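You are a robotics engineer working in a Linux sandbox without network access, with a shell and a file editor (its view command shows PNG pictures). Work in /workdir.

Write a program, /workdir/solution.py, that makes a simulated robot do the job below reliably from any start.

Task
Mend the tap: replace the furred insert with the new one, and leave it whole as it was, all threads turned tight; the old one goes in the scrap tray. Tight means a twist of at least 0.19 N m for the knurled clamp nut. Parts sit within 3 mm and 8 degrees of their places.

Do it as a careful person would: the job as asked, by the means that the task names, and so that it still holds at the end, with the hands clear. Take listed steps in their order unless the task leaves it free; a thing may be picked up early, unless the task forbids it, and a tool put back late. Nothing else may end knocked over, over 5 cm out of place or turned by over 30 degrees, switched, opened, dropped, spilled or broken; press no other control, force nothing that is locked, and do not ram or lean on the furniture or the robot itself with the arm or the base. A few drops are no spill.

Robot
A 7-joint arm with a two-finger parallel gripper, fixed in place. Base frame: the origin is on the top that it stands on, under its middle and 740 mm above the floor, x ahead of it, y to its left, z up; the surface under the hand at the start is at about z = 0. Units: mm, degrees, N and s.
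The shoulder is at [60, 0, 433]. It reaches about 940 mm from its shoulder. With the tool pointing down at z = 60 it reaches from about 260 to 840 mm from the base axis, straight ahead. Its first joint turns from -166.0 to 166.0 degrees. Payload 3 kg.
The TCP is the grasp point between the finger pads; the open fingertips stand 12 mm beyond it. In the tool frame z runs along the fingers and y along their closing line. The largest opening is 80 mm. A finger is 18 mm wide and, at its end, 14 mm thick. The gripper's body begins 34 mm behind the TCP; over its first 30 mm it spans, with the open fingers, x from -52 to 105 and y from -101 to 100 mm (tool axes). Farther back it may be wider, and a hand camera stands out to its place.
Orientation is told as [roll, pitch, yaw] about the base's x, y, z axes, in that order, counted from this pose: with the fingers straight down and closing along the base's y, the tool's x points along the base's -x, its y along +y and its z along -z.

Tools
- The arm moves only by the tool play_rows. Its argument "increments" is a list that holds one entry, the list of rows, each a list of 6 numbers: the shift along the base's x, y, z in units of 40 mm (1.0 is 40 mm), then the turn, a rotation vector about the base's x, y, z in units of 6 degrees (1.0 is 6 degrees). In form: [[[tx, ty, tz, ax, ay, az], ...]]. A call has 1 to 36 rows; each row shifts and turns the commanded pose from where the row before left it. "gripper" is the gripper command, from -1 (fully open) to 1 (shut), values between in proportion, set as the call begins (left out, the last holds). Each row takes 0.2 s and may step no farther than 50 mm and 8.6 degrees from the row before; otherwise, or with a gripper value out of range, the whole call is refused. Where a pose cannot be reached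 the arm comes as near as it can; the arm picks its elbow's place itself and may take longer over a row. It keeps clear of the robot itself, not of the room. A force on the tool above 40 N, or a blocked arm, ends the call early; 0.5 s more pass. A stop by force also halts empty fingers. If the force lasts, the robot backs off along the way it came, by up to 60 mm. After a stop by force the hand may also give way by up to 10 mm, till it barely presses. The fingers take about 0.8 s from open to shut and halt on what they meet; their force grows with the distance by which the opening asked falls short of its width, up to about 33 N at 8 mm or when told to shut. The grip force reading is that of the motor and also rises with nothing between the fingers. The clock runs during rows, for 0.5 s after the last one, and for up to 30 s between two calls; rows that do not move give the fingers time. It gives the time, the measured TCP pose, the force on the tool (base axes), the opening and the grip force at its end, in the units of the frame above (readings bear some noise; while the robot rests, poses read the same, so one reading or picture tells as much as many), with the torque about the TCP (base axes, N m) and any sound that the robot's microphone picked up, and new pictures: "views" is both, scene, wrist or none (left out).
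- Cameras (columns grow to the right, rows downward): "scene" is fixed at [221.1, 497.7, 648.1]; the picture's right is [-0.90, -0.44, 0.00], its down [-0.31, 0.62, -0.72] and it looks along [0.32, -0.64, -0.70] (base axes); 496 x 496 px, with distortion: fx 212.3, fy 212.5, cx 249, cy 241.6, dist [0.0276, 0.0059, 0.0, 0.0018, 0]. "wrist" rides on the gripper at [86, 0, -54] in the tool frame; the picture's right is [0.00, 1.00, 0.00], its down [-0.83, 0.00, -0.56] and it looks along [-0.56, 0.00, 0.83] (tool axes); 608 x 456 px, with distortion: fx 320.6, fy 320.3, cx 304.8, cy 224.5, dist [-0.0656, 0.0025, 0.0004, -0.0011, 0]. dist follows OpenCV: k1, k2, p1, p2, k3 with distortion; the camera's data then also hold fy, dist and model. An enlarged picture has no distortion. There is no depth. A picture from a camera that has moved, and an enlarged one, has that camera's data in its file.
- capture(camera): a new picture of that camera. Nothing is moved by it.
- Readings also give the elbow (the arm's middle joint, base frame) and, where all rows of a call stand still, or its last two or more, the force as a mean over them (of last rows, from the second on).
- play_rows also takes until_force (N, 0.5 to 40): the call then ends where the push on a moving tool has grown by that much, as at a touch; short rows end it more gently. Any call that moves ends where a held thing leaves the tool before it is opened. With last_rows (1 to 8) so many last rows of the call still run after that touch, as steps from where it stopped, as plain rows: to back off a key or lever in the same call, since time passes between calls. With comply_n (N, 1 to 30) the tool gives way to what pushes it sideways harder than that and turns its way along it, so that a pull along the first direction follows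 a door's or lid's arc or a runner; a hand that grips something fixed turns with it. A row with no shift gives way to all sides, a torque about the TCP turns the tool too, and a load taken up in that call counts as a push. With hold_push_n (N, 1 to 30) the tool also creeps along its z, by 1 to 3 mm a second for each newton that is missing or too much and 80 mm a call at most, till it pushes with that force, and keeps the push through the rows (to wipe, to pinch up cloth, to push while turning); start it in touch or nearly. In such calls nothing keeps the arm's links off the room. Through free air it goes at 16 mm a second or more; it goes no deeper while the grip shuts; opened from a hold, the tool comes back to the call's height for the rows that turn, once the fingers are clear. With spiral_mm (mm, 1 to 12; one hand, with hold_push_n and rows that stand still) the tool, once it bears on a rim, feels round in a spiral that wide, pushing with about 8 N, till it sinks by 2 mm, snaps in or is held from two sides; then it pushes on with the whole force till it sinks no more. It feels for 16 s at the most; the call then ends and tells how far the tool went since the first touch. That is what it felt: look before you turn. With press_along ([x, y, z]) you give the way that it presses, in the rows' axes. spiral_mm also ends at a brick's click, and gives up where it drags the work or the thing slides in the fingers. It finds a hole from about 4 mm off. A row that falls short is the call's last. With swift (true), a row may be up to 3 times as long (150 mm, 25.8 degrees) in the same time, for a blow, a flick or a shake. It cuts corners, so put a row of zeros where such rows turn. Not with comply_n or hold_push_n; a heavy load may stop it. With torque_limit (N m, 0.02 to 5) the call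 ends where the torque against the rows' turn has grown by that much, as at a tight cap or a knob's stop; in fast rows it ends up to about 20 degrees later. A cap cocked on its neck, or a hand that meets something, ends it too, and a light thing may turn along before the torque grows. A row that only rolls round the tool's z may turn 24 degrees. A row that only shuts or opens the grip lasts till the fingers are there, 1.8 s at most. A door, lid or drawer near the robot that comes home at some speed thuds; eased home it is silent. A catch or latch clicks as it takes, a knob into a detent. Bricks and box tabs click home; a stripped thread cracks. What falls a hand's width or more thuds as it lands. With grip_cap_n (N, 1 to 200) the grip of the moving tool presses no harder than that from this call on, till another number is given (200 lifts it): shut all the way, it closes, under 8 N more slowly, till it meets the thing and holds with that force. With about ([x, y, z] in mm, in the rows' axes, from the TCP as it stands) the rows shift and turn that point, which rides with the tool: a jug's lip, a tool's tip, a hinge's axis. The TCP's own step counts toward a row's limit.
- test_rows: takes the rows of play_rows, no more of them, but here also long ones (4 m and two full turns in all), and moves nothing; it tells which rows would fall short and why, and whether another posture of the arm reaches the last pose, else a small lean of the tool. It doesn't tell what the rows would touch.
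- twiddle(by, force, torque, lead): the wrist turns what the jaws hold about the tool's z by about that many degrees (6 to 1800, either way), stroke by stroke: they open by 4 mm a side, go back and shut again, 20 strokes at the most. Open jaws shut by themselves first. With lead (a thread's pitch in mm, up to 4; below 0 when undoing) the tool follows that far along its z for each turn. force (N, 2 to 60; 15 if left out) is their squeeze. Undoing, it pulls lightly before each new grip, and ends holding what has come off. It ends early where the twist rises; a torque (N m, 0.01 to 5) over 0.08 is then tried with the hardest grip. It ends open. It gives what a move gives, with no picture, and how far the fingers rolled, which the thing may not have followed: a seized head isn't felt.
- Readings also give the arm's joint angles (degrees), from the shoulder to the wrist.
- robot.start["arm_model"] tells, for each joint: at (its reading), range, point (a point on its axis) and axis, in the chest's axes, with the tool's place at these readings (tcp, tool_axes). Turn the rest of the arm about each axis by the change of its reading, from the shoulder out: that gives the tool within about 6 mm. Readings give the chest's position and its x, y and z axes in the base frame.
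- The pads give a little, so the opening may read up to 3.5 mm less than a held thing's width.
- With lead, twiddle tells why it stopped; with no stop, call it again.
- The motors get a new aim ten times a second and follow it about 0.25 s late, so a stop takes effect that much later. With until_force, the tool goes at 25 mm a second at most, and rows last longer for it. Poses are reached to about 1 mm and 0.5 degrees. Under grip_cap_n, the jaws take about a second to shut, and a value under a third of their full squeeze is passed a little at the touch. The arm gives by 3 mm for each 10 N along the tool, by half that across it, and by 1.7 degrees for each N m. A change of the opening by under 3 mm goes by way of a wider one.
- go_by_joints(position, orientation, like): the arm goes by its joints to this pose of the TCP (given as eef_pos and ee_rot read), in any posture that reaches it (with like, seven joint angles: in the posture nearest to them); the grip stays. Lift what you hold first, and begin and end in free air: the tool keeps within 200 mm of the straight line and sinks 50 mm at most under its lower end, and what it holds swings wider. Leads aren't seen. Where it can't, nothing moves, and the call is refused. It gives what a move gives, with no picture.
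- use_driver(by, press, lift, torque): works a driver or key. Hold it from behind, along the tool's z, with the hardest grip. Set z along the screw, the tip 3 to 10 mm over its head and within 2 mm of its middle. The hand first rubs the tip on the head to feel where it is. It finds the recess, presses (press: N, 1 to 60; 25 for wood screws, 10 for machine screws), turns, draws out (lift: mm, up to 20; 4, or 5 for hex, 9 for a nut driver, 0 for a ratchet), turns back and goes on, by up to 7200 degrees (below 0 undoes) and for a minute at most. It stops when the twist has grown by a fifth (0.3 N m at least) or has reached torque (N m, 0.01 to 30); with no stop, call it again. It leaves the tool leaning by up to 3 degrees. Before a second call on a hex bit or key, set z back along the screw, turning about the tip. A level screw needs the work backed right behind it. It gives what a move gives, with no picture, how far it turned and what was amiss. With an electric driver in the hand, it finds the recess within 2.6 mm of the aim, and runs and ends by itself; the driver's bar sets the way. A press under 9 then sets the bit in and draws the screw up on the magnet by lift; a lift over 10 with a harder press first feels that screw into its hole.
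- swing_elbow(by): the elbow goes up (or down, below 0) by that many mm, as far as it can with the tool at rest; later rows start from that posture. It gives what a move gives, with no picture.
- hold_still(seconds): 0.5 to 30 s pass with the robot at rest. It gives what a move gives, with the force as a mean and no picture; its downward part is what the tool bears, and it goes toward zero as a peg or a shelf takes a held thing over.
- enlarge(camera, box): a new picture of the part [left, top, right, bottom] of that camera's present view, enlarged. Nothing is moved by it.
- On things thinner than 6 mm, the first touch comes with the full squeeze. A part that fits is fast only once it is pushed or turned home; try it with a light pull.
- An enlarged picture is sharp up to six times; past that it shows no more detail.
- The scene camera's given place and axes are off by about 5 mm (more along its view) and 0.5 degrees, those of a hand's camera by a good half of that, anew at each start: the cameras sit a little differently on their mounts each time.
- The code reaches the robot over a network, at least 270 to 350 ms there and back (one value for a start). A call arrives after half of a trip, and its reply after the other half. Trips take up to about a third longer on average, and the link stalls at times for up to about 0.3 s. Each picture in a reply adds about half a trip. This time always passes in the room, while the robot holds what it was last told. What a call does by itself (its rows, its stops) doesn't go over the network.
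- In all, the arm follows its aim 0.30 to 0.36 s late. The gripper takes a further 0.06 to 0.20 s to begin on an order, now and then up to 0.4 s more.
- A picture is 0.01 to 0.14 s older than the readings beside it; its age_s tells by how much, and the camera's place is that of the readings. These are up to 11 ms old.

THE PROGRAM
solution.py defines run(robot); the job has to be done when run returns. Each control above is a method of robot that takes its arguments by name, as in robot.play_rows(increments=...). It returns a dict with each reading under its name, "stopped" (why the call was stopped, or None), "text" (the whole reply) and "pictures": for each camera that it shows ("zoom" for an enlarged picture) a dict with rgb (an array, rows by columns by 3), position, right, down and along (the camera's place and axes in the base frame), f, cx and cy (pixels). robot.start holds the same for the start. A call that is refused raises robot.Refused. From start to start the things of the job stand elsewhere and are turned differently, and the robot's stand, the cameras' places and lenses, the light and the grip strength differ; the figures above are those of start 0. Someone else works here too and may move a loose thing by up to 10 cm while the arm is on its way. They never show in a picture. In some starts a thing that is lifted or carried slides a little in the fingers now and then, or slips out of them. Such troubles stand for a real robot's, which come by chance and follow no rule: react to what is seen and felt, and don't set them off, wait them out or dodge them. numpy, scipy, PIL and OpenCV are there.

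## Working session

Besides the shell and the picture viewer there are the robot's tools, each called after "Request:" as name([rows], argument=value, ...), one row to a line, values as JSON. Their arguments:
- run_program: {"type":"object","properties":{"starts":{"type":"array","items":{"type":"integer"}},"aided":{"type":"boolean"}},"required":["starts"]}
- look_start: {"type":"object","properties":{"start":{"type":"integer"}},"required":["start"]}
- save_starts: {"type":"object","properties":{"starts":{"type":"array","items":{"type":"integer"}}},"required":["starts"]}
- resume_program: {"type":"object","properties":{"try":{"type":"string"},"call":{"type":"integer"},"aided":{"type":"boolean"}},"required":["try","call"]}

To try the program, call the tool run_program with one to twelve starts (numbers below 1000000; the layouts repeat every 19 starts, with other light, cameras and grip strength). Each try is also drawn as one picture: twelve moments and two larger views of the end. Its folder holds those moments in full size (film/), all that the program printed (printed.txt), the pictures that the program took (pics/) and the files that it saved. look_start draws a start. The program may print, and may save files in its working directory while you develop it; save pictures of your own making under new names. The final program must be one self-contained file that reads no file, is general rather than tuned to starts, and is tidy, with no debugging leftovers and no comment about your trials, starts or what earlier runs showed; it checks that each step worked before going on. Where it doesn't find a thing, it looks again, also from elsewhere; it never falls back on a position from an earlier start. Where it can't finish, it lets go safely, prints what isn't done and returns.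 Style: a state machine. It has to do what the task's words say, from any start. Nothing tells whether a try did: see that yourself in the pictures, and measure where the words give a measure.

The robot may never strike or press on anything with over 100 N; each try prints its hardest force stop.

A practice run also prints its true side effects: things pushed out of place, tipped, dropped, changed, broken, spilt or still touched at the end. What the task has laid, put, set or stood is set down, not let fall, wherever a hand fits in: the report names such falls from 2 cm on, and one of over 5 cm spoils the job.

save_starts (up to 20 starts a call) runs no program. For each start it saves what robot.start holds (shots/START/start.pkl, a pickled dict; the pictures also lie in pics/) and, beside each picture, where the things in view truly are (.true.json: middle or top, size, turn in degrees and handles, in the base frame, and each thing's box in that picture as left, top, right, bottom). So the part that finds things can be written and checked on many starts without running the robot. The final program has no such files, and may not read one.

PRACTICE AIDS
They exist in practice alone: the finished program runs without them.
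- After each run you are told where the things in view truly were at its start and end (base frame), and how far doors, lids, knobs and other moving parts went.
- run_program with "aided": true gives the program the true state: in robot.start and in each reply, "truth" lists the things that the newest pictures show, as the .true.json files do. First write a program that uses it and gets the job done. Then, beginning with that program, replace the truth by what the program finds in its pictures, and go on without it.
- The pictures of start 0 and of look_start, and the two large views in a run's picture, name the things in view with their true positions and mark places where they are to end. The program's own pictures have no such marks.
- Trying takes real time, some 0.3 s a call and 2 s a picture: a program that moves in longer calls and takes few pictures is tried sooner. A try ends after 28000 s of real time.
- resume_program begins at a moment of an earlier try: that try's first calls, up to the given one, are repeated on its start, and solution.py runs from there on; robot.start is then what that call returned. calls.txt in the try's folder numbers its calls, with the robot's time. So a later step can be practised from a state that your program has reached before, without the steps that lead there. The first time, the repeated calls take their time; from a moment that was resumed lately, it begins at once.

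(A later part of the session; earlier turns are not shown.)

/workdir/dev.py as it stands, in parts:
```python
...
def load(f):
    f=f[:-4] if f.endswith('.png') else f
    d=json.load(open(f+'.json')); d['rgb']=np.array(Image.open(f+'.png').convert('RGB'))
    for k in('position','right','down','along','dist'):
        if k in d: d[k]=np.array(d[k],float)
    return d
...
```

```bash
cd /workdir && cat src/d_arm.py src/e_bench.py
```

```text
# ---------------------------------------------------------------- the arm

SHOULDER = np.array([60.0, 0.0, 433.0])
DOWN = pose(pitch=180)
WIDE_OPEN = 80.0
LEAST_TWIST, MIDDLE_TWIST, MOST_TWIST = -90.0, 45.0, 180.0


class Setback(Exception):
    """A step did not work; it may be tried again."""


class Slipped(Setback):
    """The part has left the fingers."""


def bearing(place):
    return math.degrees(math.atan2(place[1] - SHOULDER[1], place[0] - SHOULDER[0]))


def twist_of(tool):
    """The hand's turn against the arm's own direction."""
    return wrap(yaw_of(tool @ DOWN) - bearing(tool[:, 3]) - MIDDLE_TWIST) + MIDDLE_TWIST


def upright(place, twist):
    """The tool's pose with the fingers straight down."""
    return pose(place, bearing(place) + twist) @ DOWN


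def shortfall(tool):
    """How far a pose must move out from the base (in, below 0) to be well within reach."""
    out = np.r_[heading(bearing(tool[:, 3])), 0]
    offset = tool[:3, 3] - SHOULDER
    wrist = offset - 207 * tool[:3, 2] - 88 * (out - (out @ tool[:3, 2]) * tool[:3, 2])
    least, most = (math.sqrt(max(r * r - wrist[2] ** 2, 0)) - wrist @ out for r in (200, 703))
    return min(max(0, least, 228 - offset @ out), most)


def within_reach(tool):
    return pose(shortfall(tool) * heading(bearing(tool[:, 3]))) @ tool


def in_reach(tool):
    return shortfall(tool) == 0 and LEAST_TWIST + 10 <= twist_of(tool) <= MOST_TWIST - 10


def between(start, end, shares):
    """Poses on the straight way from one to another, with the wrist turning within its range."""
    def terms(tool):
        lean = tool @ inv(upright(tool[:3, 3], twist_of(tool)))
        return np.r_[tool[:3, 3], twist_of(tool),
                     Rotation.from_matrix(lean[:3, :3]).as_rotvec(degrees=True)]

    first, last = terms(start), terms(end)
    mixes = (first + share * (last - first) for share in shares)
    return [moved_to(nudge(np.r_[0, 0, 0, x[4:]]) @ upright(x[:3], x[3]), x[:3]) for x in mixes]


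def rows_through(poses):
    """The rows of play_rows that lead from the first pose through the others."""
    poses = np.array(poses)
    turns = Rotation.from_matrix(poses[1:, :3, :3] @ poses[:-1, :3, :3].transpose(0, 2, 1))
    return np.hstack([np.diff(poses[:, :3, 3], axis=0) / 40, turns.as_rotvec(degrees=True) / 6])


def leg(start, end, step=42.0, rate=8.0):
    """Poses to an end, at most step mm and rate degrees apart, with a soft start and stop."""
    count = max(norm(end[:3, 3] - start[:3, 3]) / step, abs(twist_of(end) - twist_of(start)) / rate)
    ramp = 3 if step > 10 else 1
    while True:
        count = math.ceil(count) + 1
        speeds = np.minimum(np.minimum(np.arange(count) + 1, np.arange(count, 0, -1)), ramp)
        poses = between(start, end, np.cumsum(speeds) / speeds.sum())
        poses = [within_reach(tool) for tool in poses]
        rows = rows_through([within_reach(start)] + poses)
        over = max(norm(rows[:, :3], axis=1).max() * 40 / step,
                   norm(rows[:, 3:], axis=1).max() * 6 / rate)
        if over <= 1:
            return poses
        count = count * min(over, 1.2) - 0.5


class Arm:
    """Moves the hand, keeps its readings and takes its pictures."""

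    def __init__(self, robot):
        self.robot = robot
        self.part = None    # what the fingers hold
        self.held = None    # its pose in the tool's frame
        self.read(robot.start)
        self.aim = self.tool
        self.camera = Camera(robot.start["pictures"]["wrist"], self.tool)

    def read(self, reply):
        roll, pitch, yaw = reply["ee_rot"]
        self.tool = pose(reply["eef_pos"], yaw, pitch, roll) @ DOWN
        self.opening = reply["grip_width"]
        self.torque = reply["moment"][2]

    def reaches(self, tool):
        """Asks the arm whether it can come down to a pose from where it is."""
        ends = [raised(end, max(0, 220 - end[2, 3])) for end in (self.aim, tool)]
        way = [within_reach(step) for step in between(*ends, np.linspace(0, 1, 5))]
        rows = rows_through([self.aim] + way + [raised(tool, -5)])
        return "every row is in reach" in self.robot.test_rows(increments=[rows.tolist()])["text"]

    def first_in_reach(self, options):
        """Of (merit, pose) pairs, the best pose that the arm reaches."""
        tools = [tool for _, tool in sorted(options, key=lambda option: -option[0])]
        for tool in tools[:8] + tools[8:80:4]:
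            if self.reaches(tool):
                return tool
        raise Setback("no pose for the hand is within reach")

    def follow(self, poses, opening=None, **options):
        """Plays the rows through the poses; tells whether a touch or twist ended them early."""
        if opening is not None:
            options["gripper"] = float(np.clip(1 - opening / 40, -1, 1))
        guarded = options.keys() & {"until_force", "torque_limit", "hold_push_n"}
        stopped = None
        while poses and not stopped:
            batch, poses = poses[:36], poses[36:]
            rows = rows_through([self.aim] + batch)
            reply = self.robot.play_rows(increments=[rows.tolist()], **options)
            self.read(reply)
            stopped = reply["stopped"] or ""
            short = "out of reach" in reply["text"]
            if "row's line" in stopped:
                self.aim = raised(batch[-1], self.tool[2, 3] - batch[-1][2, 3])
            elif stopped or short or "hold_push_n" in options:
                self.aim = self.tool
            else:
                self.aim = batch[-1]
            if self.part:
                self.part.pose = self.tool @ self.held
                if self.opening < self.part.width - 6:
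                    raise Slipped(f"the {self.part.name} slipped from the fingers")
            if short or (stopped and not guarded):
                raise Setback(stopped or "a pose was out of reach")
        return bool(stopped)

    def move(self, *goals, opening=None):
        """Goes through free air by way of the goals."""
        goals = [within_reach(goal) for goal in goals]
        poses = [tool for start, end in zip([self.aim] + goals, goals) for tool in leg(start, end)]
        self.follow(poses, opening)

    def ease(self, goal, opening=None):
        """Comes slowly to a pose in free air nearby, and learns from what it is missed by."""
        for _ in range(3):
            self.follow(leg(self.aim, goal, 5, 3) + [goal], opening)
            close = norm(self.tool[:3, 3] - goal[:3, 3]) < 1.5
            self.aim = between(self.aim, self.tool, [0.35 if close else 0.8])[0]
            if close:
                return

    def feel(self, z, force, step=5.0, slow=0.0):
        """Goes straight up or down to a height, the last mm slowly; tells whether it touched."""
        end = raised(self.aim, z - self.aim[2, 3])
        if slow and self.aim[2, 3] > z + slow:
            poses = leg(self.aim, raised(end, slow), step) + leg(raised(end, slow), end, 2)
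        else:
            poses = leg(self.aim, end, 2 if slow else step)
        return self.follow(poses, until_force=force)

    def spin(self, twist, rise=0.0, rate=22.0, **options):
        """Turns the hand on the spot."""
        start = upright(self.aim[:3, 3], twist_of(self.aim))
        end = upright(self.aim[:3, 3] + [0, 0, rise], twist)
        return self.follow([start] + leg(start, end, 5, rate), **options)

    def shut_on(self, part):
        """Closes the fingers and makes sure that they hold the part."""
        self.follow([self.aim], opening=0)
        if abs(self.opening - part.width) > 3.5:
            self.follow([self.aim], opening=part.width + 26)
            raise Setback(f"the fingers did not close on the {part.name}")
        self.part, self.held = part, inv(self.tool) @ part.pose
        self.held[1, 3] = 0

    def let_go(self, gap=24.0):
        self.part = None
        self.follow([self.aim], opening=self.opening + gap)

    def look(self):
        picture = self.robot.capture(camera="wrist")["pictures"]["wrist"]
        return View(self.camera, picture, self.opening)

    def look_at(self, thing, placed, margin):
        """An enlarged view of the room that a thing takes at a pose, with a margin round it."""
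        low, high = (f(thing.shape.outline(), 0) for f in (np.min, np.max))
        corners = np.array(np.meshgrid(*zip(low - [margin, margin, 0], high + [margin, margin, 0])))
        to_camera = inv(self.tool @ self.camera.mount) @ placed
        pixels = to_pixels(self.camera.lens, apply(to_camera, corners.reshape(3, -1).T))
        size = np.array(self.camera.lens["rgb"].shape[1::-1])
        pixels = np.clip(pixels, 0, size)
        half = size / 2 * np.clip((np.ptp(pixels, axis=0) / size).max(), 1 / 6, 1)
        if half[0] > 0.45 * size[0]:
            return self.look()
        middle = np.clip((pixels.min(0) + pixels.max(0)) / 2, half, size - half)
        box = [int(x) for x in np.r_[middle - half, middle + half]]
        picture = self.robot.enlarge(camera="wrist", box=box)["pictures"]["zoom"]
        return View(self.camera, picture, self.opening)

    def look_round(self, take=None):
        """Views to four sides from where the hand stands."""
        twists = np.linspace(LEAST_TWIST, MOST_TWIST, 4)
        views = []
        for twist in twists if twist_of(self.aim) < MIDDLE_TWIST else twists[::-1]:
            self.spin(twist)
            views.append((take or self.look)())
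        return views


# ---------------------------------------------------------------- room to move

HAND_BOXES = [((-52, -101, -150), (40, 101, -34)), ((0, -60, -150), (112, 60, -34))]
WRIST_BOX = [((-250, -100, 135), (40, 100, 500))]
CLUTTER_HEIGHT = 300.0
STAND_RADIUS, STAND_HEIGHT = 300.0, 110.0   # the robot's own stand
HOVER = 65.0


def gap_to(boxes, frame, points):
    """The least distance from boxes in a frame to the points; below 0 if some lie inside."""
    local = apply(inv(frame), points)
    gaps = []
    for low, high in boxes:
        outside = np.maximum(low - local, local - high)
        gaps.append(norm(np.maximum(outside, 0), axis=1) + np.minimum(outside.max(1), 0))
    return np.min(gaps, initial=200.0)


def clearance(tool, opening, points, part=None, held=None):
    """The least distance from the hand and a held part to the points."""
    half = opening / 2
    fingers = [((-9, -half - 14, -5), (9, half + 14, 12)),
               ((-11, -half - 30, -34), (11, half + 30, -5))]
    points = points[np.abs(points[:, :2] - tool[:2, 3]).max(1) < 200]
    return min(gap_to(HAND_BOXES + fingers, tool, points),
               gap_to(part.shape.boxes(), tool @ held, points) if part else np.inf)


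def wrist_clearance(place, points):
    return gap_to(WRIST_BOX, pose(place, bearing(place)), points)


class Bench:
    """What stands on the table, and the ways and poses that keep clear of it."""

    CELL, HALF = 5.0, 520.0

    def __init__(self, things):
        self.things = things
        self.tap = None
        self.clutter = np.zeros((0, 3))
        self.tried = []   # places that were chosen for parking

    def map_clutter(self, views):
        """Takes whatever is neither bare table nor a known thing to be a tall obstacle."""
        axis = np.arange(-self.HALF, self.HALF + 1, self.CELL)
        self.grid = np.dstack(np.meshgrid(axis, axis, 0)) + self.tap[:3, 3]
        blocked = cluttered(views, self.grid)
        for placed, low, high in ((self.tap, (-90, -75), (165, 75)),
                                  (self.things.tray.pose, (-80, -70), (80, 70)),
                                  (self.things.new.pose, (-32, -32), (32, 32))):
            local = apply(inv(placed), self.grid)[..., :2]
            blocked &= ~((local > low) & (local < high)).all(2)
        blocked = ndimage.binary_opening(blocked, iterations=2)
        blocked |= ndimage.binary_fill_holes(ndimage.binary_closing(blocked, iterations=4))
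        self.room = ndimage.distance_transform_edt(~blocked) * self.CELL
        rim = self.grid[blocked & ~ndimage.binary_erosion(blocked, border_value=1)][::2]
        walls = np.vstack([rim + [0, 0, z] for z in np.arange(CLUTTER_HEIGHT, 0, -29)])
        by_stand = norm(walls[:, :2], axis=1) < STAND_RADIUS
        self.clutter = walls[~by_stand | (walls[:, 2] < STAND_HEIGHT)]

    def is_open(self, placed):
        """Whether a place lies on the open table."""
        gaps = norm(self.grid[..., :2] - placed[:2, 3], axis=2)
        return gaps.min() < self.CELL and self.room.flat[gaps.argmin()] > 15

    def solids(self, without=None):
        """Points all over the tap and the loose things."""
        points = [apply(thing.pose, thing.shape.outline()) for thing in self.things.all
                  if thing.pose is not None and thing is not without]
        if self.tap is not None:
            points.append(apply(self.tap, (PLATE + SEAT).outline()))
        return np.vstack(points + [np.zeros((0, 3))])

    def on_tap(self, part):
        return apart(part.pose, self.tap) < 12 and part.pose[2, 3] > 60

    def route(self, arm, goal, opening):
        """The corners of the lowest way up, across and down that keeps clear of everything."""
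        solids = self.solids(arm.part)

        def gaps(poses, points):
            return [clearance(tool, opening, points, arm.part, arm.held) for tool in poses]

        lowest = max(arm.aim[2, 3], goal[2, 3])
        for z in np.arange(lowest, max(lowest + 1, CLUTTER_HEIGHT + 130), 12):
            ends = [within_reach(raised(tool, z - tool[2, 3])) for tool in (arm.aim, goal)]
            across = [within_reach(tool) for tool in between(*ends, np.linspace(0, 1, 20))]
            beside = np.minimum(gaps(across, self.clutter),
                                [wrist_clearance(tool[:3, 3], self.clutter) for tool in across])
            if (min(gaps(across, solids)) > 14
                    and min(beside) > min(14, beside[0] - 5, beside[-1] - 5)):
                break
        return [end for end, tool in zip(ends, (arm.aim, goal)) if z > tool[2, 3] + 1] + [goal]

    def leeway(self, tool, opening, solids, enough):
        """How well the hand keeps clear; the clutter counts less, as it is mapped too large."""
        return (min(clearance(tool, opening, solids), enough)
                + 0.5 * min(clearance(tool, opening, self.clutter) - enough, 0))

    def grasp(self, part, arm, leans=(0,)):
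        """The pose in which to take a part, and the room that the hand has in it."""
        stand, solids = part.pose, self.solids(part)
        if self.on_tap(part):
            stand, solids = pose((*part.pose[:2, 3], part.seat), yaw_of(part.pose)), solids[:0]
        turns = range(0, 360, 15)
        if part.shape is LEVER:
            turns = [min((0, 180), key=lambda turn: abs(
                twist_of(self.tap @ pose(yaw=turn) @ DOWN) - MIDDLE_TWIST))]
        options = []
        for lean in leans:
            for turn in turns:
                grip = pose((0, 0, part.grip), turn, lean) @ DOWN
                tool = stand @ grip
                merit = (self.leeway(tool, part.width + 26, solids, 25)
                         - 0.1 * abs(lean) - 500 * (not in_reach(tool))
                         - 8 * (part.keeps_turn and not in_reach(part.fitted(self.tap) @ grip))
                         - 0.04 * abs(twist_of(tool) - MIDDLE_TWIST)
                         - 0.02 * abs(twist_of(tool) - twist_of(arm.aim)))
                options.append((merit, tool))
        tool = arm.first_in_reach(options)
        return tool, clearance(tool, part.width + 26, solids)

    @staticmethod
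    def fitting(part, held, target, twist):
        """The tool's pose that puts a held part at a pose in the tap, nearest to a twist."""
        options = []
        for turn in range(0, 360, max(part.period, 180) if part.period else 5):
            tool = target @ pose(yaw=turn) @ inv(held)
            cost = abs(wrap(turn)) if part.keeps_turn else abs(twist_of(tool) - twist)
            options.append((cost + 500 * (not in_reach(tool)), tool))
        return min(options, key=lambda option: option[0])[1]

    def parking(self, part, arm):
        """The tool's pose that stands the held part on free table, out of later steps' way."""
        while True:
            tool = self.free_stand(part, arm.held, twist_of(arm.aim))
            self.tried.append(tool[:2, 3])
            if arm.reaches(tool):
                return tool

    def free_stand(self, part, held, twist):
        obstacles = np.vstack([self.solids(part), self.clutter])
        places = self.grid[::3, ::3][self.room[::3, ::3] > 60]
        spread = norm(places[:, :2], axis=1)
        places = places[(370 < spread) & (spread < 740)]
        way = norm(places - self.tap[:3, 3], axis=1)
        places, way = places[way.argsort()], np.sort(way)
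        for farthest, margin in ((260, 26), (300, 18), (340, 12)):
            free = (125 < way) & (way < farthest)
            for spot in self.tried:
                free &= norm(places[:, :2] - spot, axis=1) > 35
            for other in self.things.all:
                if other is not part and not self.on_tap(other):
                    least = other.radius + part.radius + 2 * margin
                    if other in (self.things.new, self.things.tray) and part.height > 40:
                        least = max(least, 120 + part.radius + margin)
                    free &= norm(places[:, :2] - other.pose[:2, 3], axis=1) > least
            for place in places[free]:
                if wrist_clearance(place, self.clutter) < margin:
                    continue
                tools = [pose(place, turn) @ part.rest @ inv(held) for turn in range(0, 360, 30)]
                tools = [tool for tool in tools if abs(twist_of(tool) - MIDDLE_TWIST) < 85]
                for tool in sorted(tools, key=lambda x: abs(twist_of(x) - twist)):
                    if clearance(tool, part.width + 26, obstacles, part, held) > margin:
                        return tool
        raise Setback(f"there is no free place for the {part.name}")

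    def in_tray(self, part, arm):
        """The tool's pose that stands the held part in the tray, as near its middle as it can."""
        solids, tray = self.solids(part), self.things.tray.pose
        lean_axis = np.r_[heading(bearing(tray[:, 3]) - 90), 0]
        stands = []
        for lean in (0, 8, 16, 24):
            lift = TRAY_FLOOR + part.radius * math.sin(math.radians(lean))
            for x, y in np.mgrid[-32:33:8, -24:25:8].reshape(2, -1).T:
                stand = moved_to(nudge(np.r_[0, 0, 0, lean * lean_axis]), apply(tray, (x, y, lift)))
                if shortfall(stand @ inv(arm.held)) == 0:
                    stands.append((0.15 * math.hypot(x, y) + 0.3 * lean, stand))
        options = []
        for cost, stand in sorted(stands, key=lambda option: option[0])[:42:2]:
            tools = [stand @ pose(yaw=turn) @ inv(arm.held) for turn in range(0, 360, 15)]
            options += [(self.leeway(tool, part.width + 12, solids, 15) - cost
                         - 0.02 * abs(twist_of(tool) - MIDDLE_TWIST), tool)
                        for tool in tools if in_reach(tool)]
        return arm.first_in_reach(options)
```

```bash
cd /workdir && cat src/f_job.py src/z_dev.py
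```

```text
# ---------------------------------------------------------------- the job

STROKE = (-70.0, 170.0)   # the hand's twist at the two ends of a stroke on the nut
TIGHT, FIRM = 0.21, 0.29   # N m: enough for the nut, and the most that is asked of it
FIT_TURNS = (0, 0, 4, -4, 90, 90, 8, -8)
MOST_TRIES = len(FIT_TURNS)


class Job:
    """A state machine: each state is a method that gives the next one, or None at the end.

    Each step takes one part (look, grasp, lift), delivers it (park, scrap or fit) and checks it.
    """

    def __init__(self, robot):
        self.refusal = robot.Refused
        self.arm = Arm(robot)
        self.things = things = Things()
        self.bench = Bench(things)
        self.steps = ([(part, self.park) for part in things.stack] + [(things.old, self.scrap)]
                      + [(part, self.fit) for part in [things.new] + things.stack[::-1]])
        self.views = []
        self.guide = None        # where the thing stands that the next part must slip over
        self.nut_is_on = True
        self.tries = self.misfits = 0

    @property
    def part(self):
        return self.steps[0][0]

    @property
    def deliver(self):
        return self.steps[0][1]

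    def run(self):
        state = self.survey
        while state:
            try:
                state = state()
            except (Setback, self.refusal) as trouble:
                print(f"Setback: {trouble}")
                self.tries += 1
                if state == self.give_up:
                    return
                if self.tries >= MOST_TRIES:
                    state = self.give_up
                else:
                    state = self.after_slip if isinstance(trouble, Slipped) else self.back_off

    # ------------------------------------------------------------ moves that states share

    def travel(self, goal, opening=None):
        width = self.arm.opening if opening is None else opening
        self.arm.move(*self.bench.route(self.arm, goal, width), opening=opening)

    def confirm(self, part, guess):
        """Looks closely whether a part stands near a guess, and notes its pose."""
        part.pose = guess
        tool, _ = self.bench.grasp(part, self.arm)
        self.travel(raised(tool, HOVER), WIDE_OPEN)
        found = locate(part, self.arm.look_at(part, guess, 14), guess, 14)
        if found is not None:
            part.pose = found
        return found is not None

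    def sightings(self, thing):
        """Places where a thing may stand, as seen from above its last place and round the tap."""
        tap = self.bench.tap[:2, 3]
        away = thing.pose[:2, 3] - tap
        vantages = [tap + away * min(1, 280 / (norm(away) + 1))]
        vantages += [tap + 140 * heading(turn) for turn in (0, 120, 240)]
        for vantage in vantages:
            self.travel(upright((*vantage, 350), twist_of(self.arm.aim)))
            places = candidates(thing, self.arm.look_round(), vantage, 330)
            yield from [place for place in places if self.bench.is_open(place)][:3]

    def set_down(self, tool):
        """Lowers the held part until the surface bears it, and lets go."""
        arm, part, z = self.arm, self.part, tool[2, 3]
        if not arm.feel(z - 10, 4, slow=18) or abs(arm.tool[2, 3] - z) > 8:
            raise Setback(f"the {part.name} did not come to rest where it should")
        arm.let_go(12 if part is self.things.old else 24)

    def grip_nut(self, twist):
        """Winds the open hand back round the nut and grips it."""
        arm, nut = self.arm, self.things.nut
        nut.pose = raised(self.bench.tap, nut.seat)
        arm.spin(twist)
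        arm.ease(upright(apply(nut.pose, (0, 0, nut.grip + 0.7)), twist))
        arm.shut_on(nut)

    def nip_up(self):
        """Turns the nut on by small steps; gives the twist that it bears in the last of them."""
        torques = []
        while len(torques) < 3 or (len(torques) < 8 and np.mean(torques[-3:]) < FIRM):
            self.arm.spin(twist_of(self.arm.aim) - 2.5)
            torques.append(self.arm.torque)
        return np.mean(torques[-3:])

    # ------------------------------------------------------------ states

    def survey(self):
        """Finds the tap, the tray, the new insert and the free table."""
        arm, things, bench = self.arm, self.things, self.bench
        vantage = arm.aim[:2, 3]
        if self.tries:
            vantage = SHOULDER[:2] + 400 * heading(bearing(vantage) * 0.5 + 30 * (-1) ** self.tries)
        arm.move(raised(arm.aim, 450 - arm.aim[2, 3]), upright((*vantage, 450), twist_of(arm.aim)))
        self.views += arm.look_round()
        for guess in find_taps(self.views, vantage, 560):
            above = upright((*guess[:2, 3], 430), twist_of(arm.aim))
            if shortfall(above) == 0:
                arm.move(above)
                views = arm.look_round()
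                tap, agreement = fit_tap(self.views + views, find_taps(views, guess[:2, 3], 60)[0])
                if agreement > 0.47:
                    break
        else:
            raise Setback("the tap was not found")
        self.views += views
        arm.move(upright((*tap[:2, 3], 260), twist_of(arm.aim)))
        near = arm.look_round()
        tap, _ = fit_tap(self.views + near, tap)
        arm.camera.table_colour = np.median(colours_on(views + near, tap, 160, 0), 0)
        for thing in (things.tray, things.new):
            places = candidates(thing, self.views + near, tap[:2, 3], 480)
            if not places:
                raise Setback(f"the {thing.name} was not found")
            thing.pose = places[0]
        for part in things.stack + [things.old]:
            part.pose = part.fitted(tap)
        bench.tap = tap
        bench.map_clutter(self.views)
        self.tries = 0
        return self.look

    def look(self):
        """Makes sure of the place of the step's part."""
        if self.part is self.things.nut and self.nut_is_on:
            return self.find_axis
        return self.grasp if self.confirm(self.part, self.part.pose) else self.search

    def search(self):
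        """Looks for a part that is not where it was thought to be."""
        part, last = self.part, self.part.pose
        if apart(last, self.bench.tap) < 40:
            if self.confirm(part, raised(self.bench.tap, part.seat)):
                return self.grasp
        part.pose = last
        for guess in self.sightings(part):
            if self.confirm(part, guess):
                return self.grasp
        part.pose = last
        self.tries += 3
        raise Setback(f"the {part.name} was not found")

    def grasp(self):
        arm, part = self.arm, self.part
        tool, room = self.bench.grasp(part, arm)
        if room < 8:
            tool, room = self.bench.grasp(part, arm, (0, -15, 15, -22, 22, -28, 28))
        self.travel(raised(tool, 42), part.width + 26)
        arm.ease(raised(tool, 27))
        arm.feel(tool[2, 3], 10, step=4)
        if abs(arm.tool[2, 3] - tool[2, 3]) > 3:
            raise Setback(f"the hand met something on its way to the {part.name}")
        arm.shut_on(part)
        return self.lift

    def find_axis(self):
        """Measures the tap's axis and the camera's error closely, on the nut."""
        arm, nut = self.arm, self.things.nut
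        self.travel(upright(apply(self.bench.tap, (0, 0, 215)), twist_of(arm.aim)), WIDE_OPEN)
        nut.pose = nut.fitted(self.bench.tap)
        views = arm.look_round(lambda: arm.look_at(nut, nut.pose, 8))
        arm.camera.knowledge = 0.3 * arm.camera.knowledge
        placed, agreement = refine(NUT + BOSS.raised(21).bare(), views, nut.pose,
                                   [2, 2, 0, 0, 0, 0], (3, 2, 1.2, 0.8, 0.6), calibrate=True)
        if agreement > nut.likeness:
            self.bench.tap = moved_to(self.bench.tap, placed[:2, 3])
        elif not self.tries:
            raise Setback("the clamp nut was not seen on the tap")
        arm.ease(upright(apply(self.bench.tap, (0, 0, 180)), twist_of(arm.aim)), nut.width + 18)
        if arm.feel(nut.seat + nut.grip + 2, 10):
            raise Setback("the hand met something on its way to the clamp nut")
        return self.tighten if self.deliver == self.fit else self.unscrew

    def unscrew(self):
        """Turns the nut stroke by stroke until a light pull finds it free."""
        arm = self.arm
        for stroke in range(9):
            self.grip_nut(STROKE[0])
            arm.spin(STROKE[1], rise=1.2)
            if stroke >= 4 and not arm.feel(arm.aim[2, 3] + 12, 10, step=2):
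                self.nut_is_on = False
                return self.lift
            arm.let_go(15)
        raise Setback("the clamp nut did not come off")

    def lift(self):
        """Draws the held part out of the tap, or raises it off the table."""
        arm, part = self.arm, self.part
        rise = 25
        if self.bench.on_tap(part):
            rise = part.mouth + 10 - part.pose[2, 3]
        if arm.feel(arm.aim[2, 3] + rise, 15):
            raise Setback(f"the {part.name} is caught")
        return self.deliver if tilt_of(arm.held @ DOWN) < 10 else self.regrasp

    def park(self):
        tool = self.bench.parking(self.part, self.arm)
        self.travel(raised(tool, 70))
        self.set_down(tool)
        self.part.pose = pose(self.part.pose[:2, 3], yaw_of(self.part.pose)) @ self.part.rest
        return self.check

    def regrasp(self):
        """Stands a part that is held aslant on free table, to take it again."""
        self.park()
        self.arm.move(raised(self.arm.aim, HOVER))
        self.tries += 1
        return self.look if self.tries < MOST_TRIES else self.give_up

    def scrap(self):
        """Makes sure of the tray's place and stands the furred insert in it."""
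        arm, tray = self.arm, self.things.tray
        for guess in chain([tray.pose], self.sightings(tray)):
            tray.pose = guess
            self.travel(raised(self.bench.in_tray(self.part, arm), HOVER))
            found = locate(tray, arm.look(), guess, 20)
            if found is not None:
                break
        else:
            raise Setback("the scrap tray was not found")
        tray.pose = found
        tool = self.bench.in_tray(self.part, arm)
        self.travel(raised(tool, 45))
        arm.ease(raised(tool, 32))
        self.set_down(tool)
        self.part.pose = pose((*self.part.pose[:2, 3], TRAY_FLOOR), yaw_of(self.part.pose))
        return self.check

    def fit(self):
        """Sees how the part sits in the fingers, lines it up and pushes it home."""
        arm, part, bench = self.arm, self.part, self.bench
        turn = FIT_TURNS[self.misfits] * bool(part.period)
        turn = turn if turn != 90 or part is self.things.cartridge else 0
        place = bench.tap[:2, 3] if self.guide is None or self.misfits % 2 else self.guide
        target = pose((*place, part.seat), yaw_of(bench.tap) + turn)
        twist = (twist_of(arm.aim) + MIDDLE_TWIST) / 2
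        twist = STROKE[1] if part is self.things.nut else twist
        lead = part.mouth - part.seat
        self.travel(raised(bench.fitting(part, arm.held, target, twist), lead + 16))
        seen = locate_held(part, arm.look_at(part, part.pose, 6), part.pose)
        if seen is not None:
            arm.held = inv(arm.tool) @ seen
        if tilt_of(arm.held @ DOWN) > 10:
            return self.regrasp
        tool = bench.fitting(part, arm.held, target, twist)
        arm.ease(raised(tool, lead + 4))
        if not self.push_home(tool[2, 3]):
            self.misfits += 1
            raise Setback(f"the {part.name} did not go home")
        if apart(arm.tool, tool) > 1.2:
            arm.follow([moved_to(arm.aim, tool[:2, 3])] * 2)
        part.pose = pose((*place, part.seat), yaw_of(part.pose)) @ part.sag
        if part is self.things.nut:
            return self.tighten
        arm.let_go()
        return self.check

    def push_home(self, z):
        """Pushes lightly, then a little harder, then feeling round; tells whether it is home."""
        arm = self.arm
        for force, spiral in ((5, False), (10, False), (5, True)):
            if spiral:
                arm.follow([arm.aim] * 10, hold_push_n=6, spiral_mm=3)
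            touched = arm.feel(z - 7, force, step=3)
            if touched and abs(arm.tool[2, 3] - z) < 2.5:
                return True
        return False

    def tighten(self):
        """Turns the nut on stroke by stroke until the wrist feels it tight."""
        arm, nut = self.arm, self.things.nut
        self.nut_is_on = True
        fast_strokes = 3 if arm.part is nut else 0
        for stroke in range(9):
            if arm.part is None:
                self.grip_nut(STROKE[1])
            rate = 22 if stroke < fast_strokes else 10
            stopped = arm.spin(STROKE[0], rise=-1.2, rate=rate, torque_limit=0.17)
            if (stopped or arm.torque > 0.15) and self.nip_up() >= TIGHT:
                arm.let_go()
                nut.pose = nut.fitted(self.bench.tap)
                return self.check
            arm.let_go(15)
        raise Setback("the clamp nut did not get tight")

    def check(self):
        """Backs away and makes sure that the part stays where it belongs."""
        arm, part, things = self.arm, self.part, self.things
        arm.move(raised(arm.aim, HOVER))
        found = locate(part, arm.look_at(part, part.pose, 10), part.pose, 10)
        if found is None:
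            raise Setback(f"the {part.name} is not seen where it was put")
        part.pose = found
        if self.deliver == self.fit:
            askew = abs(wrap(yaw_of(found) - yaw_of(self.bench.tap))) * (part is things.lever)
            if apart(found, self.bench.tap) > 2.5 or askew > 3:
                raise Setback(f"the {part.name} sits askew")
            self.guide = found[:2, 3] if part is things.new else None
            if part in (things.shroud, things.ring):
                view = arm.look_at(things.cartridge, things.cartridge.pose, 4)
                stem, _ = refine(STEM, [view], things.cartridge.pose, [1.5, 1.5, 0, 0, 0, 3])
                self.guide = stem[:2, 3]
        self.steps.pop(0)
        self.tries = self.misfits = 0
        return self.look if self.steps else self.finish

    def back_off(self):
        """After a setback: comes clear and takes the step up again."""
        arm = self.arm
        if self.bench.tap is None:
            return self.survey
        if arm.part is self.things.nut and self.nut_is_on:
            arm.let_go()
        if arm.part:
            return self.lift
        arm.feel(arm.aim[2, 3] + 50, 15)
        return self.look

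    def after_slip(self):
        """Lowers whatever the fingers still pinch, opens them and looks for the part."""
        arm, part = self.arm, self.part
        arm.part = None
        arm.follow([arm.aim] * 3)
        if arm.opening > 3:
            arm.feel(max(arm.aim[2, 3] - 150, 14), 4, step=3)
        arm.follow([arm.aim], opening=part.width + 26)
        arm.feel(arm.aim[2, 3] + 50, 15)
        return self.search

    def finish(self):
        self.arm.move(raised(self.arm.aim, 340 - self.arm.aim[2, 3]))

    def give_up(self):
        """Tells what is not done, stands down what is held and comes clear."""
        verbs = {self.park: "take off", self.scrap: "scrap", self.fit: "fit"}
        print("Not done:", "; ".join(f"{verbs[how]} the {part.name}" for part, how in self.steps))
        if self.arm.part:
            try:
                self.lift()
                self.park()
            except Setback:
                self.arm.feel(10, 5, step=3)
                self.arm.let_go()
        return self.finish


def run(robot):
    Job(robot).run()


# ================================================================ development appendix
import json as _json, time as _time, traceback as _tb
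from PIL import Image as _Image
_LOG = open('log.txt', 'w')
def _log(*a): print(*a, file=_LOG, flush=True)
np.set_printoptions(precision=2, suppress=True, linewidth=200)
_S = dict(n=0, calls=0, job=None, state='', truth={}, r=None)
_NAMES = {'lever':'tap lever','heat stop ring':'heat stop ring','shroud':'tap shroud','clamp nut':'knurled clamp nut','cartridge':'tap cartridge','furred insert':'furred insert','new insert':'new insert','scrap tray':'scrap tray'}
def _p(m): return 'None' if m is None else '(%.1f %.1f %.1f y%.1f t%.1f)' % (*m[:3, 3], yaw_of(m), tilt_of(m))
def _true(th):
    t = _S['truth'].get(_NAMES[th.name])
    return '' if not t else 'TRUE %s y%s t%s' % (t.get('centre', t.get('top')), t['yaw'], t.get('tilt'))
class _Spy:
    def __init__(s, robot): s.robot = robot; s.start = robot.start; s.Refused = robot.Refused; _S['r'] = robot.start
    def _note(s, r):
        _S['calls'] += 1
        _S['truth'].update({t['name']: t for t in (r.get('truth') or [])})
        for k, p in (r.get('pictures') or {}).items():
            job = _S['job']
            name = '%03d_%s_%s%s' % (_S['n'], _S['state'], job.part.name.split()[-1 if 'insert' not in job.part.name else 0] if job.steps else '', 'z' if k == 'zoom' else ''); _S['n'] += 1
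            _Image.fromarray(p['rgb']).save(name + '.png', compress_level=1)
            _json.dump({a: np.array(b).tolist() for a, b in p.items() if a != 'rgb'} | {'eef': _S['r']['eef_pos'], 'rot': _S['r']['ee_rot'], 'truth': _S['truth'], 'w': _S['r']['grip_width'], 'err': job.arm.camera.error.tolist()}, open(name + '.json', 'w'))
            _log(_S['calls'], '   pic', name)
        return r
    def capture(s, **k): return s._note(s.robot.capture(**k))
    def test_rows(s, **k):
        r = s.robot.test_rows(**k); _S['calls'] += 1
        if 'every row' not in r['text']: _log(_S['calls'], '   test', r['text'][:170])
        return r
    def enlarge(s, **k): return s._note(s.robot.enlarge(**k))
    def play_rows(s, **k):
        rows = np.array(k['increments'][0]); goal = _S['job'].arm.aim[:3, 3] + rows[:, :3].sum(0) * 40
        r = s._note(s.robot.play_rows(**k)); _S['r'] = r
        extra = [l[:150] for l in r['text'].split('\n') if not l.startswith(('joints allow', 'mean force', 'stopped in')) and l.split(':')[0] not in ('time','eef_pos','ee_rot','contact_force','moment','grip_width','finger_force','joint angles','elbow','chest position','chest axes')]
        _log(_S['calls'], ' n%d' % len(rows), {a[:7]: round(b, 2) for a, b in k.items() if a != 'increments'} or '', 't', r['time'], 'p', r['eef_pos'], 'e', np.round(np.array(r['eef_pos']) - goal, 1), 'r', r['ee_rot'], 'F', r['contact_force'], 'Mz', r['moment'][2], 'w', r['grip_width'], 'f', r['finger_force'], 'j7', r['joint angles'][6], 'STOP ' + r['stopped'][:50] if r['stopped'] else '', extra or '')
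        return r
def _wrap_state(name):
    f = getattr(Job, name)
    def g(self):
        _S['state'] = name; t = _time.process_time()
        _log('==', name, self.part.name if self.steps else '', 'tries', self.tries)
        try: return f(self)
        except Exception as e: _log('!!', type(e).__name__, e); raise
        finally:
            if name in ('survey', 'find_axis'): _log('   tap', _p(self.bench.tap), 'tray', _p(self.things.tray.pose), 'new', _p(self.things.new.pose), 'cam', self.arm.camera.error, _true(self.things.shroud), 'cpu %.1f' % (_time.process_time() - t))
    setattr(Job, name, g)
for _n in 'survey look search grasp find_axis unscrew lift park regrasp scrap fit tighten check back_off after_slip finish give_up'.split(): _wrap_state(_n)
_refine = refine
def refine(*a, **k):
    out = _refine(*a, **k); _S.setdefault('ag', []).append(round(float(out[1]), 2)); return out
def _wrap_fn(name):
    f = globals()[name]
    def g(thing, view, guess, *a):
        _S['ag'] = []; out = f(thing, view, guess, *a)
        _log('   ', name, thing.name, 'guess', _p(guess), '->', _p(out), _S['ag'], _true(thing)); return out
    globals()[name] = g
_wrap_fn('locate'); _wrap_fn('locate_held')
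_grasp = Bench.grasp
def _g(self, part, now, leans=(0,)):
    tool, room = _grasp(self, part, now, leans); _log('    grasp pose', _p(tool @ DOWN), 'twist %.0f room %.0f' % (twist_of(tool), room)); return tool, room
Bench.grasp = _g
def run(robot):
    job = _S['job'] = Job(_Spy(robot))
    try: job.run()
    except Exception: _log(_tb.format_exc()); print(_tb.format_exc()[-600:])
    print('end', _S['r']['time'], 'calls', _S['calls'], 'left', len(job.steps))
```

```bash
cd /workdir && cat src/c_vision.py
```

```text
# ---------------------------------------------------------------- vision

# The side views of a finger's tip and of its root: out from the pad, and along the tool.
FINGER_PROFILES = [[(-1, 13), (16, 13), (16, -8), (-1, -8)],
                   [(3, -4), (16, -2), (30, -22), (30, -45), (13, -45), (10, -24)]]


class Camera:
    """The hand camera: where it rides on the tool, the error in that, and its colour cast."""

    def __init__(self, picture, tool):
        self.mount = inv(tool) @ self.stated(picture)
        self.lens = picture
        self.table_colour = np.zeros(3)
        self.forget()

    def forget(self):
        self.error = np.zeros(6)
        self.knowledge = np.diag(np.array([2.0, 2.0, 3.0, 0.35, 0.35, 0.35]) ** -2)

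    @staticmethod
    def stated(picture):
        matrix = pose(picture["position"])
        matrix[:3, :3] = np.transpose([picture["right"], picture["down"], picture["along"]])
        return matrix


def to_pixels(picture, points):
    """Projects points that are given in the camera's own axes."""
    depth = np.maximum(points[..., 2], 1e-3)
    x, y = (np.clip(points[..., i] / depth, -2, 2) for i in (0, 1))
    k1, k2, p1, p2, k3 = picture.get("dist", np.zeros(5))
    r = x * x + y * y
    gain = 1 + r * (k1 + r * (k2 + r * k3))
    x, y = (x * gain + 2 * p1 * x * y + p2 * (r + 2 * x * x),
            y * gain + 2 * p2 * x * y + p1 * (r + 2 * y * y))
    return np.stack([picture["cx"] + picture["f"] * x,
                     picture["cy"] + picture.get("fy", picture["f"]) * y], -1)


def sample(image, pixels, border=cv2.BORDER_CONSTANT):
    pixels = np.asarray(pixels, np.float32)
    return cv2.remap(image, pixels[..., 0], pixels[..., 1], cv2.INTER_LINEAR, borderMode=border)


def slopes(image):
    return [cv2.Scharr(image, cv2.CV_32F, dx, 1 - dx, scale=1 / 32) for dx in (1, 0)]


class View:
    """One picture of the hand camera, with the fingers masked out."""

    def __init__(self, camera, picture, opening):
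        self.camera, self.picture = camera, picture
        self.stated = camera.stated(picture)
        self.tool = self.stated @ inv(camera.mount)
        self.rgb = cv2.GaussianBlur(np.asarray(picture["rgb"], np.float32) / 255, (0, 0), 1.0)
        self.lab = cv2.cvtColor(self.rgb, cv2.COLOR_RGB2Lab)
        self.slopes = slopes(self.lab)
        self.usable = np.zeros(self.rgb.shape[:2], np.uint8)
        self.usable[3:-3, 3:-3] = 1
        for side in (-1, 1):
            for profile in FINGER_PROFILES:
                corners = [(x, side * (opening / 2 + y), z) for y, z in profile for x in (-11, 11)]
                outline = self.project(apply(self.tool, corners)).round().astype(np.int32)
                cv2.fillConvexPoly(self.usable, cv2.convexHull(outline), 0)

    @property
    def frame(self):
        return self.stated @ nudge(self.camera.error)

    @property
    def eye(self):
        return self.frame[:3, 3]

    def project(self, points):
        return to_pixels(self.picture, apply(inv(self.frame), points))

    def shows(self, pixels):
        return sample(self.usable, pixels) > 0

    def colours(self, points):
        """The logarithms of red, green and blue at a grid of points, and which of them show."""
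        pixels = self.project(points)
        return np.log(sample(self.rgb, pixels) + 0.016), self.shows(pixels)

    def edge_field(self, points):
        """Edges on a level grid of points: strength and doubled direction as a complex number."""
        pixels = self.project(points)
        gx, gy = slopes(sample(self.lab, pixels, cv2.BORDER_REPLICATE))
        field = (gx * gx - gy * gy + 2j * gx * gy).sum(-1)
        size = np.sqrt(np.abs(field))
        shown = ndimage.binary_erosion(self.shows(pixels))
        return field / (size + 1e-6) / (size + 2.0) * shown

    def match(self, shape, placed, reach):
        """Pairs a shape's edge points with the picture's edges within reach (mm) of them.

        Gives the points, their pixels, the edge's normal there, a weight, and the pixels to a mm.
        """
        edges = shape.seen_from(apply(inv(placed), self.eye))
        points = apply(placed, edges[:, :3])
        pixels = self.project(points)
        keep = self.shows(pixels[None])[0] if len(edges) else np.zeros(0, bool)
        if keep.sum() < 3:
            return None
        edges, points, pixels = edges[keep], points[keep], pixels[keep]
        along = self.project(apply(placed, edges[:, :3] + 0.1 * edges[:, 3:])) - pixels
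        along /= norm(along, axis=1, keepdims=True) + 1e-9
        across = along[:, ::-1] * [1, -1]
        scale = self.picture["f"] / norm(points - self.eye, axis=1)
        width = max(reach * np.median(scale), 2.0)
        steps = np.arange(-math.ceil(width) - 1, math.ceil(width) + 1.5)
        probes = pixels[:, None] + steps[:, None] * across[:, None]
        gx, gy = (sample(g, probes) for g in self.slopes)
        rise, drift = (norm(gx * d[:, None, :1] + gy * d[:, None, 1:], axis=2)
                       for d in (across, along))
        strength = np.maximum(rise - 2 * drift - 0.15, 0) * self.shows(probes)
        strength = strength / (strength + 1.0)
        before, middle, after = rise[:, :-2], rise[:, 1:-1], rise[:, 2:]
        merit = strength[:, 1:-1] * (middle >= before) * (middle > after)
        index = np.arange(len(edges)), (merit * np.exp(-(steps[1:-1] / width) ** 2)).argmax(1)
        bend = np.minimum(before + after - 2 * middle, -1e-6)[index]
        offset = steps[1:-1][index[1]] + np.clip((before - after)[index] / (2 * bend), -1, 1)
        return edges[:, :3], pixels + offset[:, None] * across, across, merit[index], scale


def search(shape, views, guess, half, cell, turns=(0,), count=1):
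    """Tries a shape at every place of a square round a guess; gives the best poses."""
    eye = np.mean([view.eye for view in views], 0)
    edges = shape.seen_from(apply(inv(guess), eye if half < 200 else guess[:3, 3] + [0, 0, 2e3]))
    edges = edges[np.abs(edges[:, 3:] @ guess[2, :3]) < 0.5]
    edges = edges[::max(1, len(edges) // 160)]
    arms, tangents = edges[:, :3] @ guess[:3, :3].T, edges[:, 3:] @ guess[:3, :3].T
    size = 2 * int(half / cell) + 1
    rim = int(norm(arms[:, :2], axis=1).max() / cell) + 2
    axis = (np.arange(size + 2 * rim) - size // 2 - rim) * cell
    gx, gy = np.meshgrid(axis, axis)
    levels = np.round(arms[:, 2] / cell).astype(int)
    fields = {}
    for level in set(levels):
        grid = np.dstack([gx, gy, 0 * gx + arms[levels == level, 2].mean()]) + guess[:3, 3]
        field = sum(view.edge_field(grid) for view in views)
        fields[level] = [cv2.GaussianBlur(part.astype(np.float32), (0, 0), 0.7)
                         for part in (field.real, field.imag)]
    best, best_turn = np.full((size, size), -np.inf), np.zeros((size, size))
    for turn in turns:
        spin = np.exp(1j * math.radians(turn))
        spots = (arms[:, 0] + 1j * arms[:, 1]) * spin / cell + rim * (1 + 1j)
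        facings = -((tangents[:, 0] + 1j * tangents[:, 1]) * spin) ** 2
        score = np.zeros((size, size), np.float32)
        for spot, facing, level in zip(spots, facings, levels):
            i, j = round(spot.imag), round(spot.real)
            for part, share in zip(fields[level], (facing.real, facing.imag)):
                score += np.float32(share) * part[i:i + size, j:j + size]
        best_turn[score > best] = turn
        best = np.maximum(best, score)
    peaks = np.argwhere(best == ndimage.maximum_filter(best, 7))
    found = []
    for i, j in sorted(peaks, key=lambda peak: -best[tuple(peak)])[:count]:
        placed = pose(yaw=best_turn[i, j]) @ guess
        placed[:3, 3] = guess[:3, 3] + [axis[j + rim], axis[i + rim], 0]
        found.append(placed)
    return found


def refine(shape, views, guess, freedom, reaches=(3, 2, 1.2, 0.8), calibrate=False):
    """Draws a pose onto the edges in the views; gives it and how well they agree (0 to 1).

    freedom holds how far the pose may be off: three shifts and three turns in its own axes.
    With calibrate, the camera's error is corrected as well.
    """
    camera = views[0].camera
    free = np.flatnonzero(np.r_[freedom, [calibrate] * 6])
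    prior = np.zeros((12, 12))
    prior[:6, :6] = np.diag(np.maximum(freedom, 1e-3) ** -2.0)
    prior[6:, 6:] = camera.knowledge
    start = np.r_[np.zeros(6), camera.error]
    state, normal, agreement = start.copy(), prior, 0.0
    for reach in reaches:
        pairs = [(view, view.match(shape, guess @ nudge(state[:6]), reach)) for view in views]
        pairs = [(view, *match) for view, match in pairs if match]
        if not pairs:
            break
        merit, scale = (np.concatenate([pair[i] for pair in pairs]) for i in (4, 5))

        def misses(x):
            placed, eye = guess @ nudge(x[:6]), nudge(x[6:])
            return np.concatenate([
                ((to_pixels(view.picture, apply(inv(view.stated @ eye) @ placed, points))
                  - pixels) * across).sum(1) for view, points, pixels, across, _, _ in pairs])

        miss = misses(state)
        jacobian = np.transpose([(misses(state + 0.01 * np.eye(12)[i]) - miss) / 0.01
                                 for i in free])
        noise = np.hypot(0.6, 0.25 * scale)
        step = np.zeros(len(free))
        for _ in range(6):
            left = miss + jacobian @ step
            spread = np.maximum(0.3 * reach * scale, 0.7)
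            weight = merit / (1 + (left / spread) ** 2) ** 2 / noise ** 2 / 4
            normal = prior[np.ix_(free, free)] + jacobian.T @ (weight[:, None] * jacobian)
            pull = jacobian.T @ (weight * miss) + (prior @ (state - start))[free]
            step = -np.linalg.solve(normal, pull)
        state[free] += step
        camera.error = state[6:].copy()
        agreement = np.mean((merit > 0.15) & (np.abs(left) < np.hypot(1.0, 0.5 * scale)))
    if calibrate and agreement:
        camera.knowledge = inv(inv(normal)[-6:, -6:])
    return guess @ nudge(state[:6]), agreement


def colours_on(views, placed, radius, z):
    """The colours that the views show on a circle about a pose."""
    spots = apply(placed, circle(radius, z)[None, :, :3])
    return np.vstack([colours[shown] for colours, shown in (v.colours(spots) for v in views)])


def has_tint(thing, views, placed):
    if thing.tint is None:
        return True
    seen = colours_on(views, placed, 0.7 * thing.radius, 0.75 * thing.height)
    return len(seen) > 0 and np.median((seen - views[0].camera.table_colour) @ thing.tint) > 1


def candidates(thing, views, centre, half):
    """The places in a wide square where a thing may stand on the table, the likeliest first."""
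    big = thing.radius > 40
    turns = np.arange(0, thing.period, 5) if big else (0,)
    guess = pose(centre[:2], 0 if thing.pose is None else yaw_of(thing.pose)) @ thing.rest
    places = search(thing.shape, views, guess, half, 4 if big else 2.5, turns,
                    60 if thing.tint else 8)
    places = [place for place in places if has_tint(thing, views, place)][:8]
    fits = [refine(thing.shape, views, place, [5, 5, 0, 0, 0, 6 * big], (5, 3, 2))
            for place in places]
    return [placed for placed, _ in sorted(fits, key=lambda fit: -fit[1])]


def turns_near(thing):
    """The turns to try about a thing's expected one."""
    span = min(thing.period / 2, 90 if thing.shape is INSERT else 45)
    return np.arange(-span, span + 1, 3)


def steadied(thing, placed, guess):
    """The cartridge's thin stem tells its turn only roughly, so a small change is not believed."""
    change = wrap(yaw_of(placed) - yaw_of(guess))
    return placed @ pose(yaw=-change) if thing.shape is CARTRIDGE and abs(change) < 6 else placed


def locate(thing, view, guess, half):
    """A standing thing's pose, if the view shows it within half (mm) of a guess."""
    freedom = [2, 2, 0, 0, 0, 5 * bool(thing.period)]
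    places = search(thing.shape, [view], guess, half, max(1, half / 15), turns_near(thing), 2)
    placed, agreement = max((refine(thing.shape, [view], place, freedom) for place in places),
                            key=lambda fit: fit[1])
    if agreement < thing.likeness or not has_tint(thing, [view], placed):
        return None
    return steadied(thing, placed, guess)


def locate_held(part, view, guess):
    """A part's pose between the fingers, where it may have turned, sunk or tipped."""
    freedom = np.array([2, 2, 1.5, 0, 0, 5.0 * bool(part.period)])
    place = search(part.shape, [view], guess, 4, 0.5, turns_near(part))[0]
    placed, agreement = refine(part.shape, [view], place, freedom)
    tipped, better = refine(part.shape, [view], placed, freedom + [1, 0, 0, 4, 4, 0])
    if part.shape is LEVER or (tilt_of(inv(placed) @ tipped) > 3 and better > agreement + 0.05):
        placed, agreement = tipped, better
    return steadied(part, placed, guess) if agreement >= part.likeness - 0.15 else None


def find_taps(views, centre, half):
    """The places where the whole tap may stand, the likeliest first."""
    places = search(WHOLE, views, pose(centre[:2]), half, 5, np.arange(0, 360, 4), 3)
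    fits = [refine(WHOLE, views, place, [8, 8, 0, 0, 0, 5], (8, 5, 3)) for place in places]
    return [placed for placed, _ in sorted(fits, key=lambda fit: -fit[1])]


def fit_tap(views, guess):
    """The whole tap's pose and agreement, with the camera's error found afresh on it."""
    views[0].camera.forget()
    return refine(WHOLE, views, guess, [20, 20, 0, 0, 0, 10], (8, 8, 6, 4, 3, 3, 2, 1.2), True)


def cluttered(views, grid):
    """Which points of a grid on the table show something other than the bare top."""
    colours, shown = (np.array(x) for x in zip(*(view.colours(grid) for view in views)))
    inner = norm(grid - grid.mean((0, 1)), axis=2) < 300
    red, green, blue = np.moveaxis(colours, -1, 0)
    redness, blueness, light = (x - np.median(x[shown & inner])
                                for x in (red - green, blue - green, green))
    bare = shown & (np.abs(redness) < 0.07) & (-0.2 < blueness) & (blueness < 0.045)
    return (bare & (light > -0.5)).sum(0) <= 0.55 * shown.sum(0)
```

```bash
cd /workdir && ls runs | tail -30; ls -la runs/024_start45 | head -20; cat runs/024_start44/printed.txt | head -40; python3 - <<'E'
import pickle
s=pickle.load(open('shots/0/start.pkl','rb'))
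print(s.keys()); print(s['arm_model']); print(s['text'])
E
```

```text
019_start23
019_start24
019_start25
019_start26
019_start27
019_start28
019_start29
019_start30
019_start31
020_start2
020_start7
021_start38
021_start40
021_start41
021_start47
022_start40
022_start47
023_start41
024_start39
024_start42
024_start43
024_start44
024_start45
024_start46
024_start47
024_start48
024_start49
024_start53
024_start54
024_start55
total 23808
drwxr-xr-x  4 agent agent    4096 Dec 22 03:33 .
drwxr-xr-x 69 agent agent    4096 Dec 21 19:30 ..
-rw-r--r--  1 agent agent    1114 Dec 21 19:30 000_survey_lever.json
-rw-r--r--  1 agent agent  335327 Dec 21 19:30 000_survey_lever.png
-rw-r--r--  1 agent agent    1113 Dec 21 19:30 001_survey_lever.json
-rw-r--r--  1 agent agent  318068 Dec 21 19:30 001_survey_lever.png
-rw-r--r--  1 agent agent    1117 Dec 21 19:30 002_survey_lever.json
-rw-r--r--  1 agent agent  324431 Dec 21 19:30 002_survey_lever.png
-rw-r--r--  1 agent agent    1116 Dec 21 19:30 003_survey_lever.json
-rw-r--r--  1 agent agent  350849 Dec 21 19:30 003_survey_lever.png
-rw-r--r--  1 agent agent    1122 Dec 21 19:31 004_survey_lever.json
-rw-r--r--  1 agent agent  338166 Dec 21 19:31 004_survey_lever.png
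-rw-r--r--  1 agent agent    1122 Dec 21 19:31 005_survey_lever.json
-rw-r--r--  1 agent agent  320421 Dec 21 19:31 005_survey_lever.png
-rw-r--r--  1 agent agent    1119 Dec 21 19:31 006_survey_lever.json
-rw-r--r--  1 agent agent  309316 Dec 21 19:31 006_survey_lever.png
-rw-r--r--  1 agent agent    1122 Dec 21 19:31 007_survey_lever.json
-rw-r--r--  1 agent agent  324579 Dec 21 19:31 007_survey_lever.png
-rw-r--r--  1 agent agent    1262 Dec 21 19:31 008_survey_lever.json
Setback: a pose was out of reach
Setback: stopped in row 33: the force on the tool changed by as much as was asked; the commanded pose now lies on the row's line, as far along as the tool got
Setback: a pose was out of reach
Setback: a pose was out of reach
Setback: a pose was out of reach
Setback: a pose was out of reach
Setback: a pose was out of reach
Setback: a pose was out of reach
Not done: fit the clamp nut; fit the shroud; fit the heat stop ring; fit the lever
end 528.7 calls 237 left 4
dict_keys(['stopped', 'text', 'time', 'eef_pos', 'ee_rot', 'contact_force', 'moment', 'grip_width', 'finger_force', 'joint angles', 'elbow', 'chest position', 'chest axes', 'pictures', 'arm_model'])
{'at': [60.06, -21.6, 1.62, 149.58, 0.76, 52.02, 61.09], 'range': [[-164.0, 164.0], [-99.0, 99.0], [-164.0, 164.0], [6.0, 174.0], [-164.0, 164.0], [-33.0, 179.0], [-209.0, 119.0]], 'point': [[60.0, 0.0, 0.0], [60.0, 0.0, 0.0], [1.9, -100.8, 293.8], [38.2, -33.2, 324.2], [208.0, 276.8, 152.9], [208.0, 276.8, 152.9], [250.5, 353.8, 45.9]], 'axis': [[0.0, 0.0, 1.0], [-0.8666, 0.499, 0.0], [-0.1837, -0.319, 0.9298], [-0.8793, 0.4761, -0.0104], [0.3809, 0.6901, -0.6154], [-0.8755, 0.4832, 0.0], [0.0, 0.0, -1.0]], 'slides': [False, False, False, False, False, False, False], 'tcp': [250.5, 353.8, -54.1], 'tool_axes': [[-1.0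, -0.0002, 0.0], [-0.0002, 1.0, 0.0], [0.0, 0.0, -1.0]]}
time: 0.0
eef_pos: [250.4, 353.9, 378.8]
ee_rot: [0.0, 0.0, 0.0]
contact_force: [-0.2, -0.5, 0.5]
moment: [-0.01, 0.0, 0.01]
grip_width: 80.3
finger_force: 0.1
joint angles: [60.1, -21.6, 1.6, 149.6, 0.8, 52.0, 61.1]
elbow: [37.7, -35.0, 760.3]
chest position: [-0.1, 0.0, 433.1]
chest axes: [[1.0, 0.0002, 0.0], [-0.0002, 1.0, 0.0], [0.0, 0.0, 1.0]]
```

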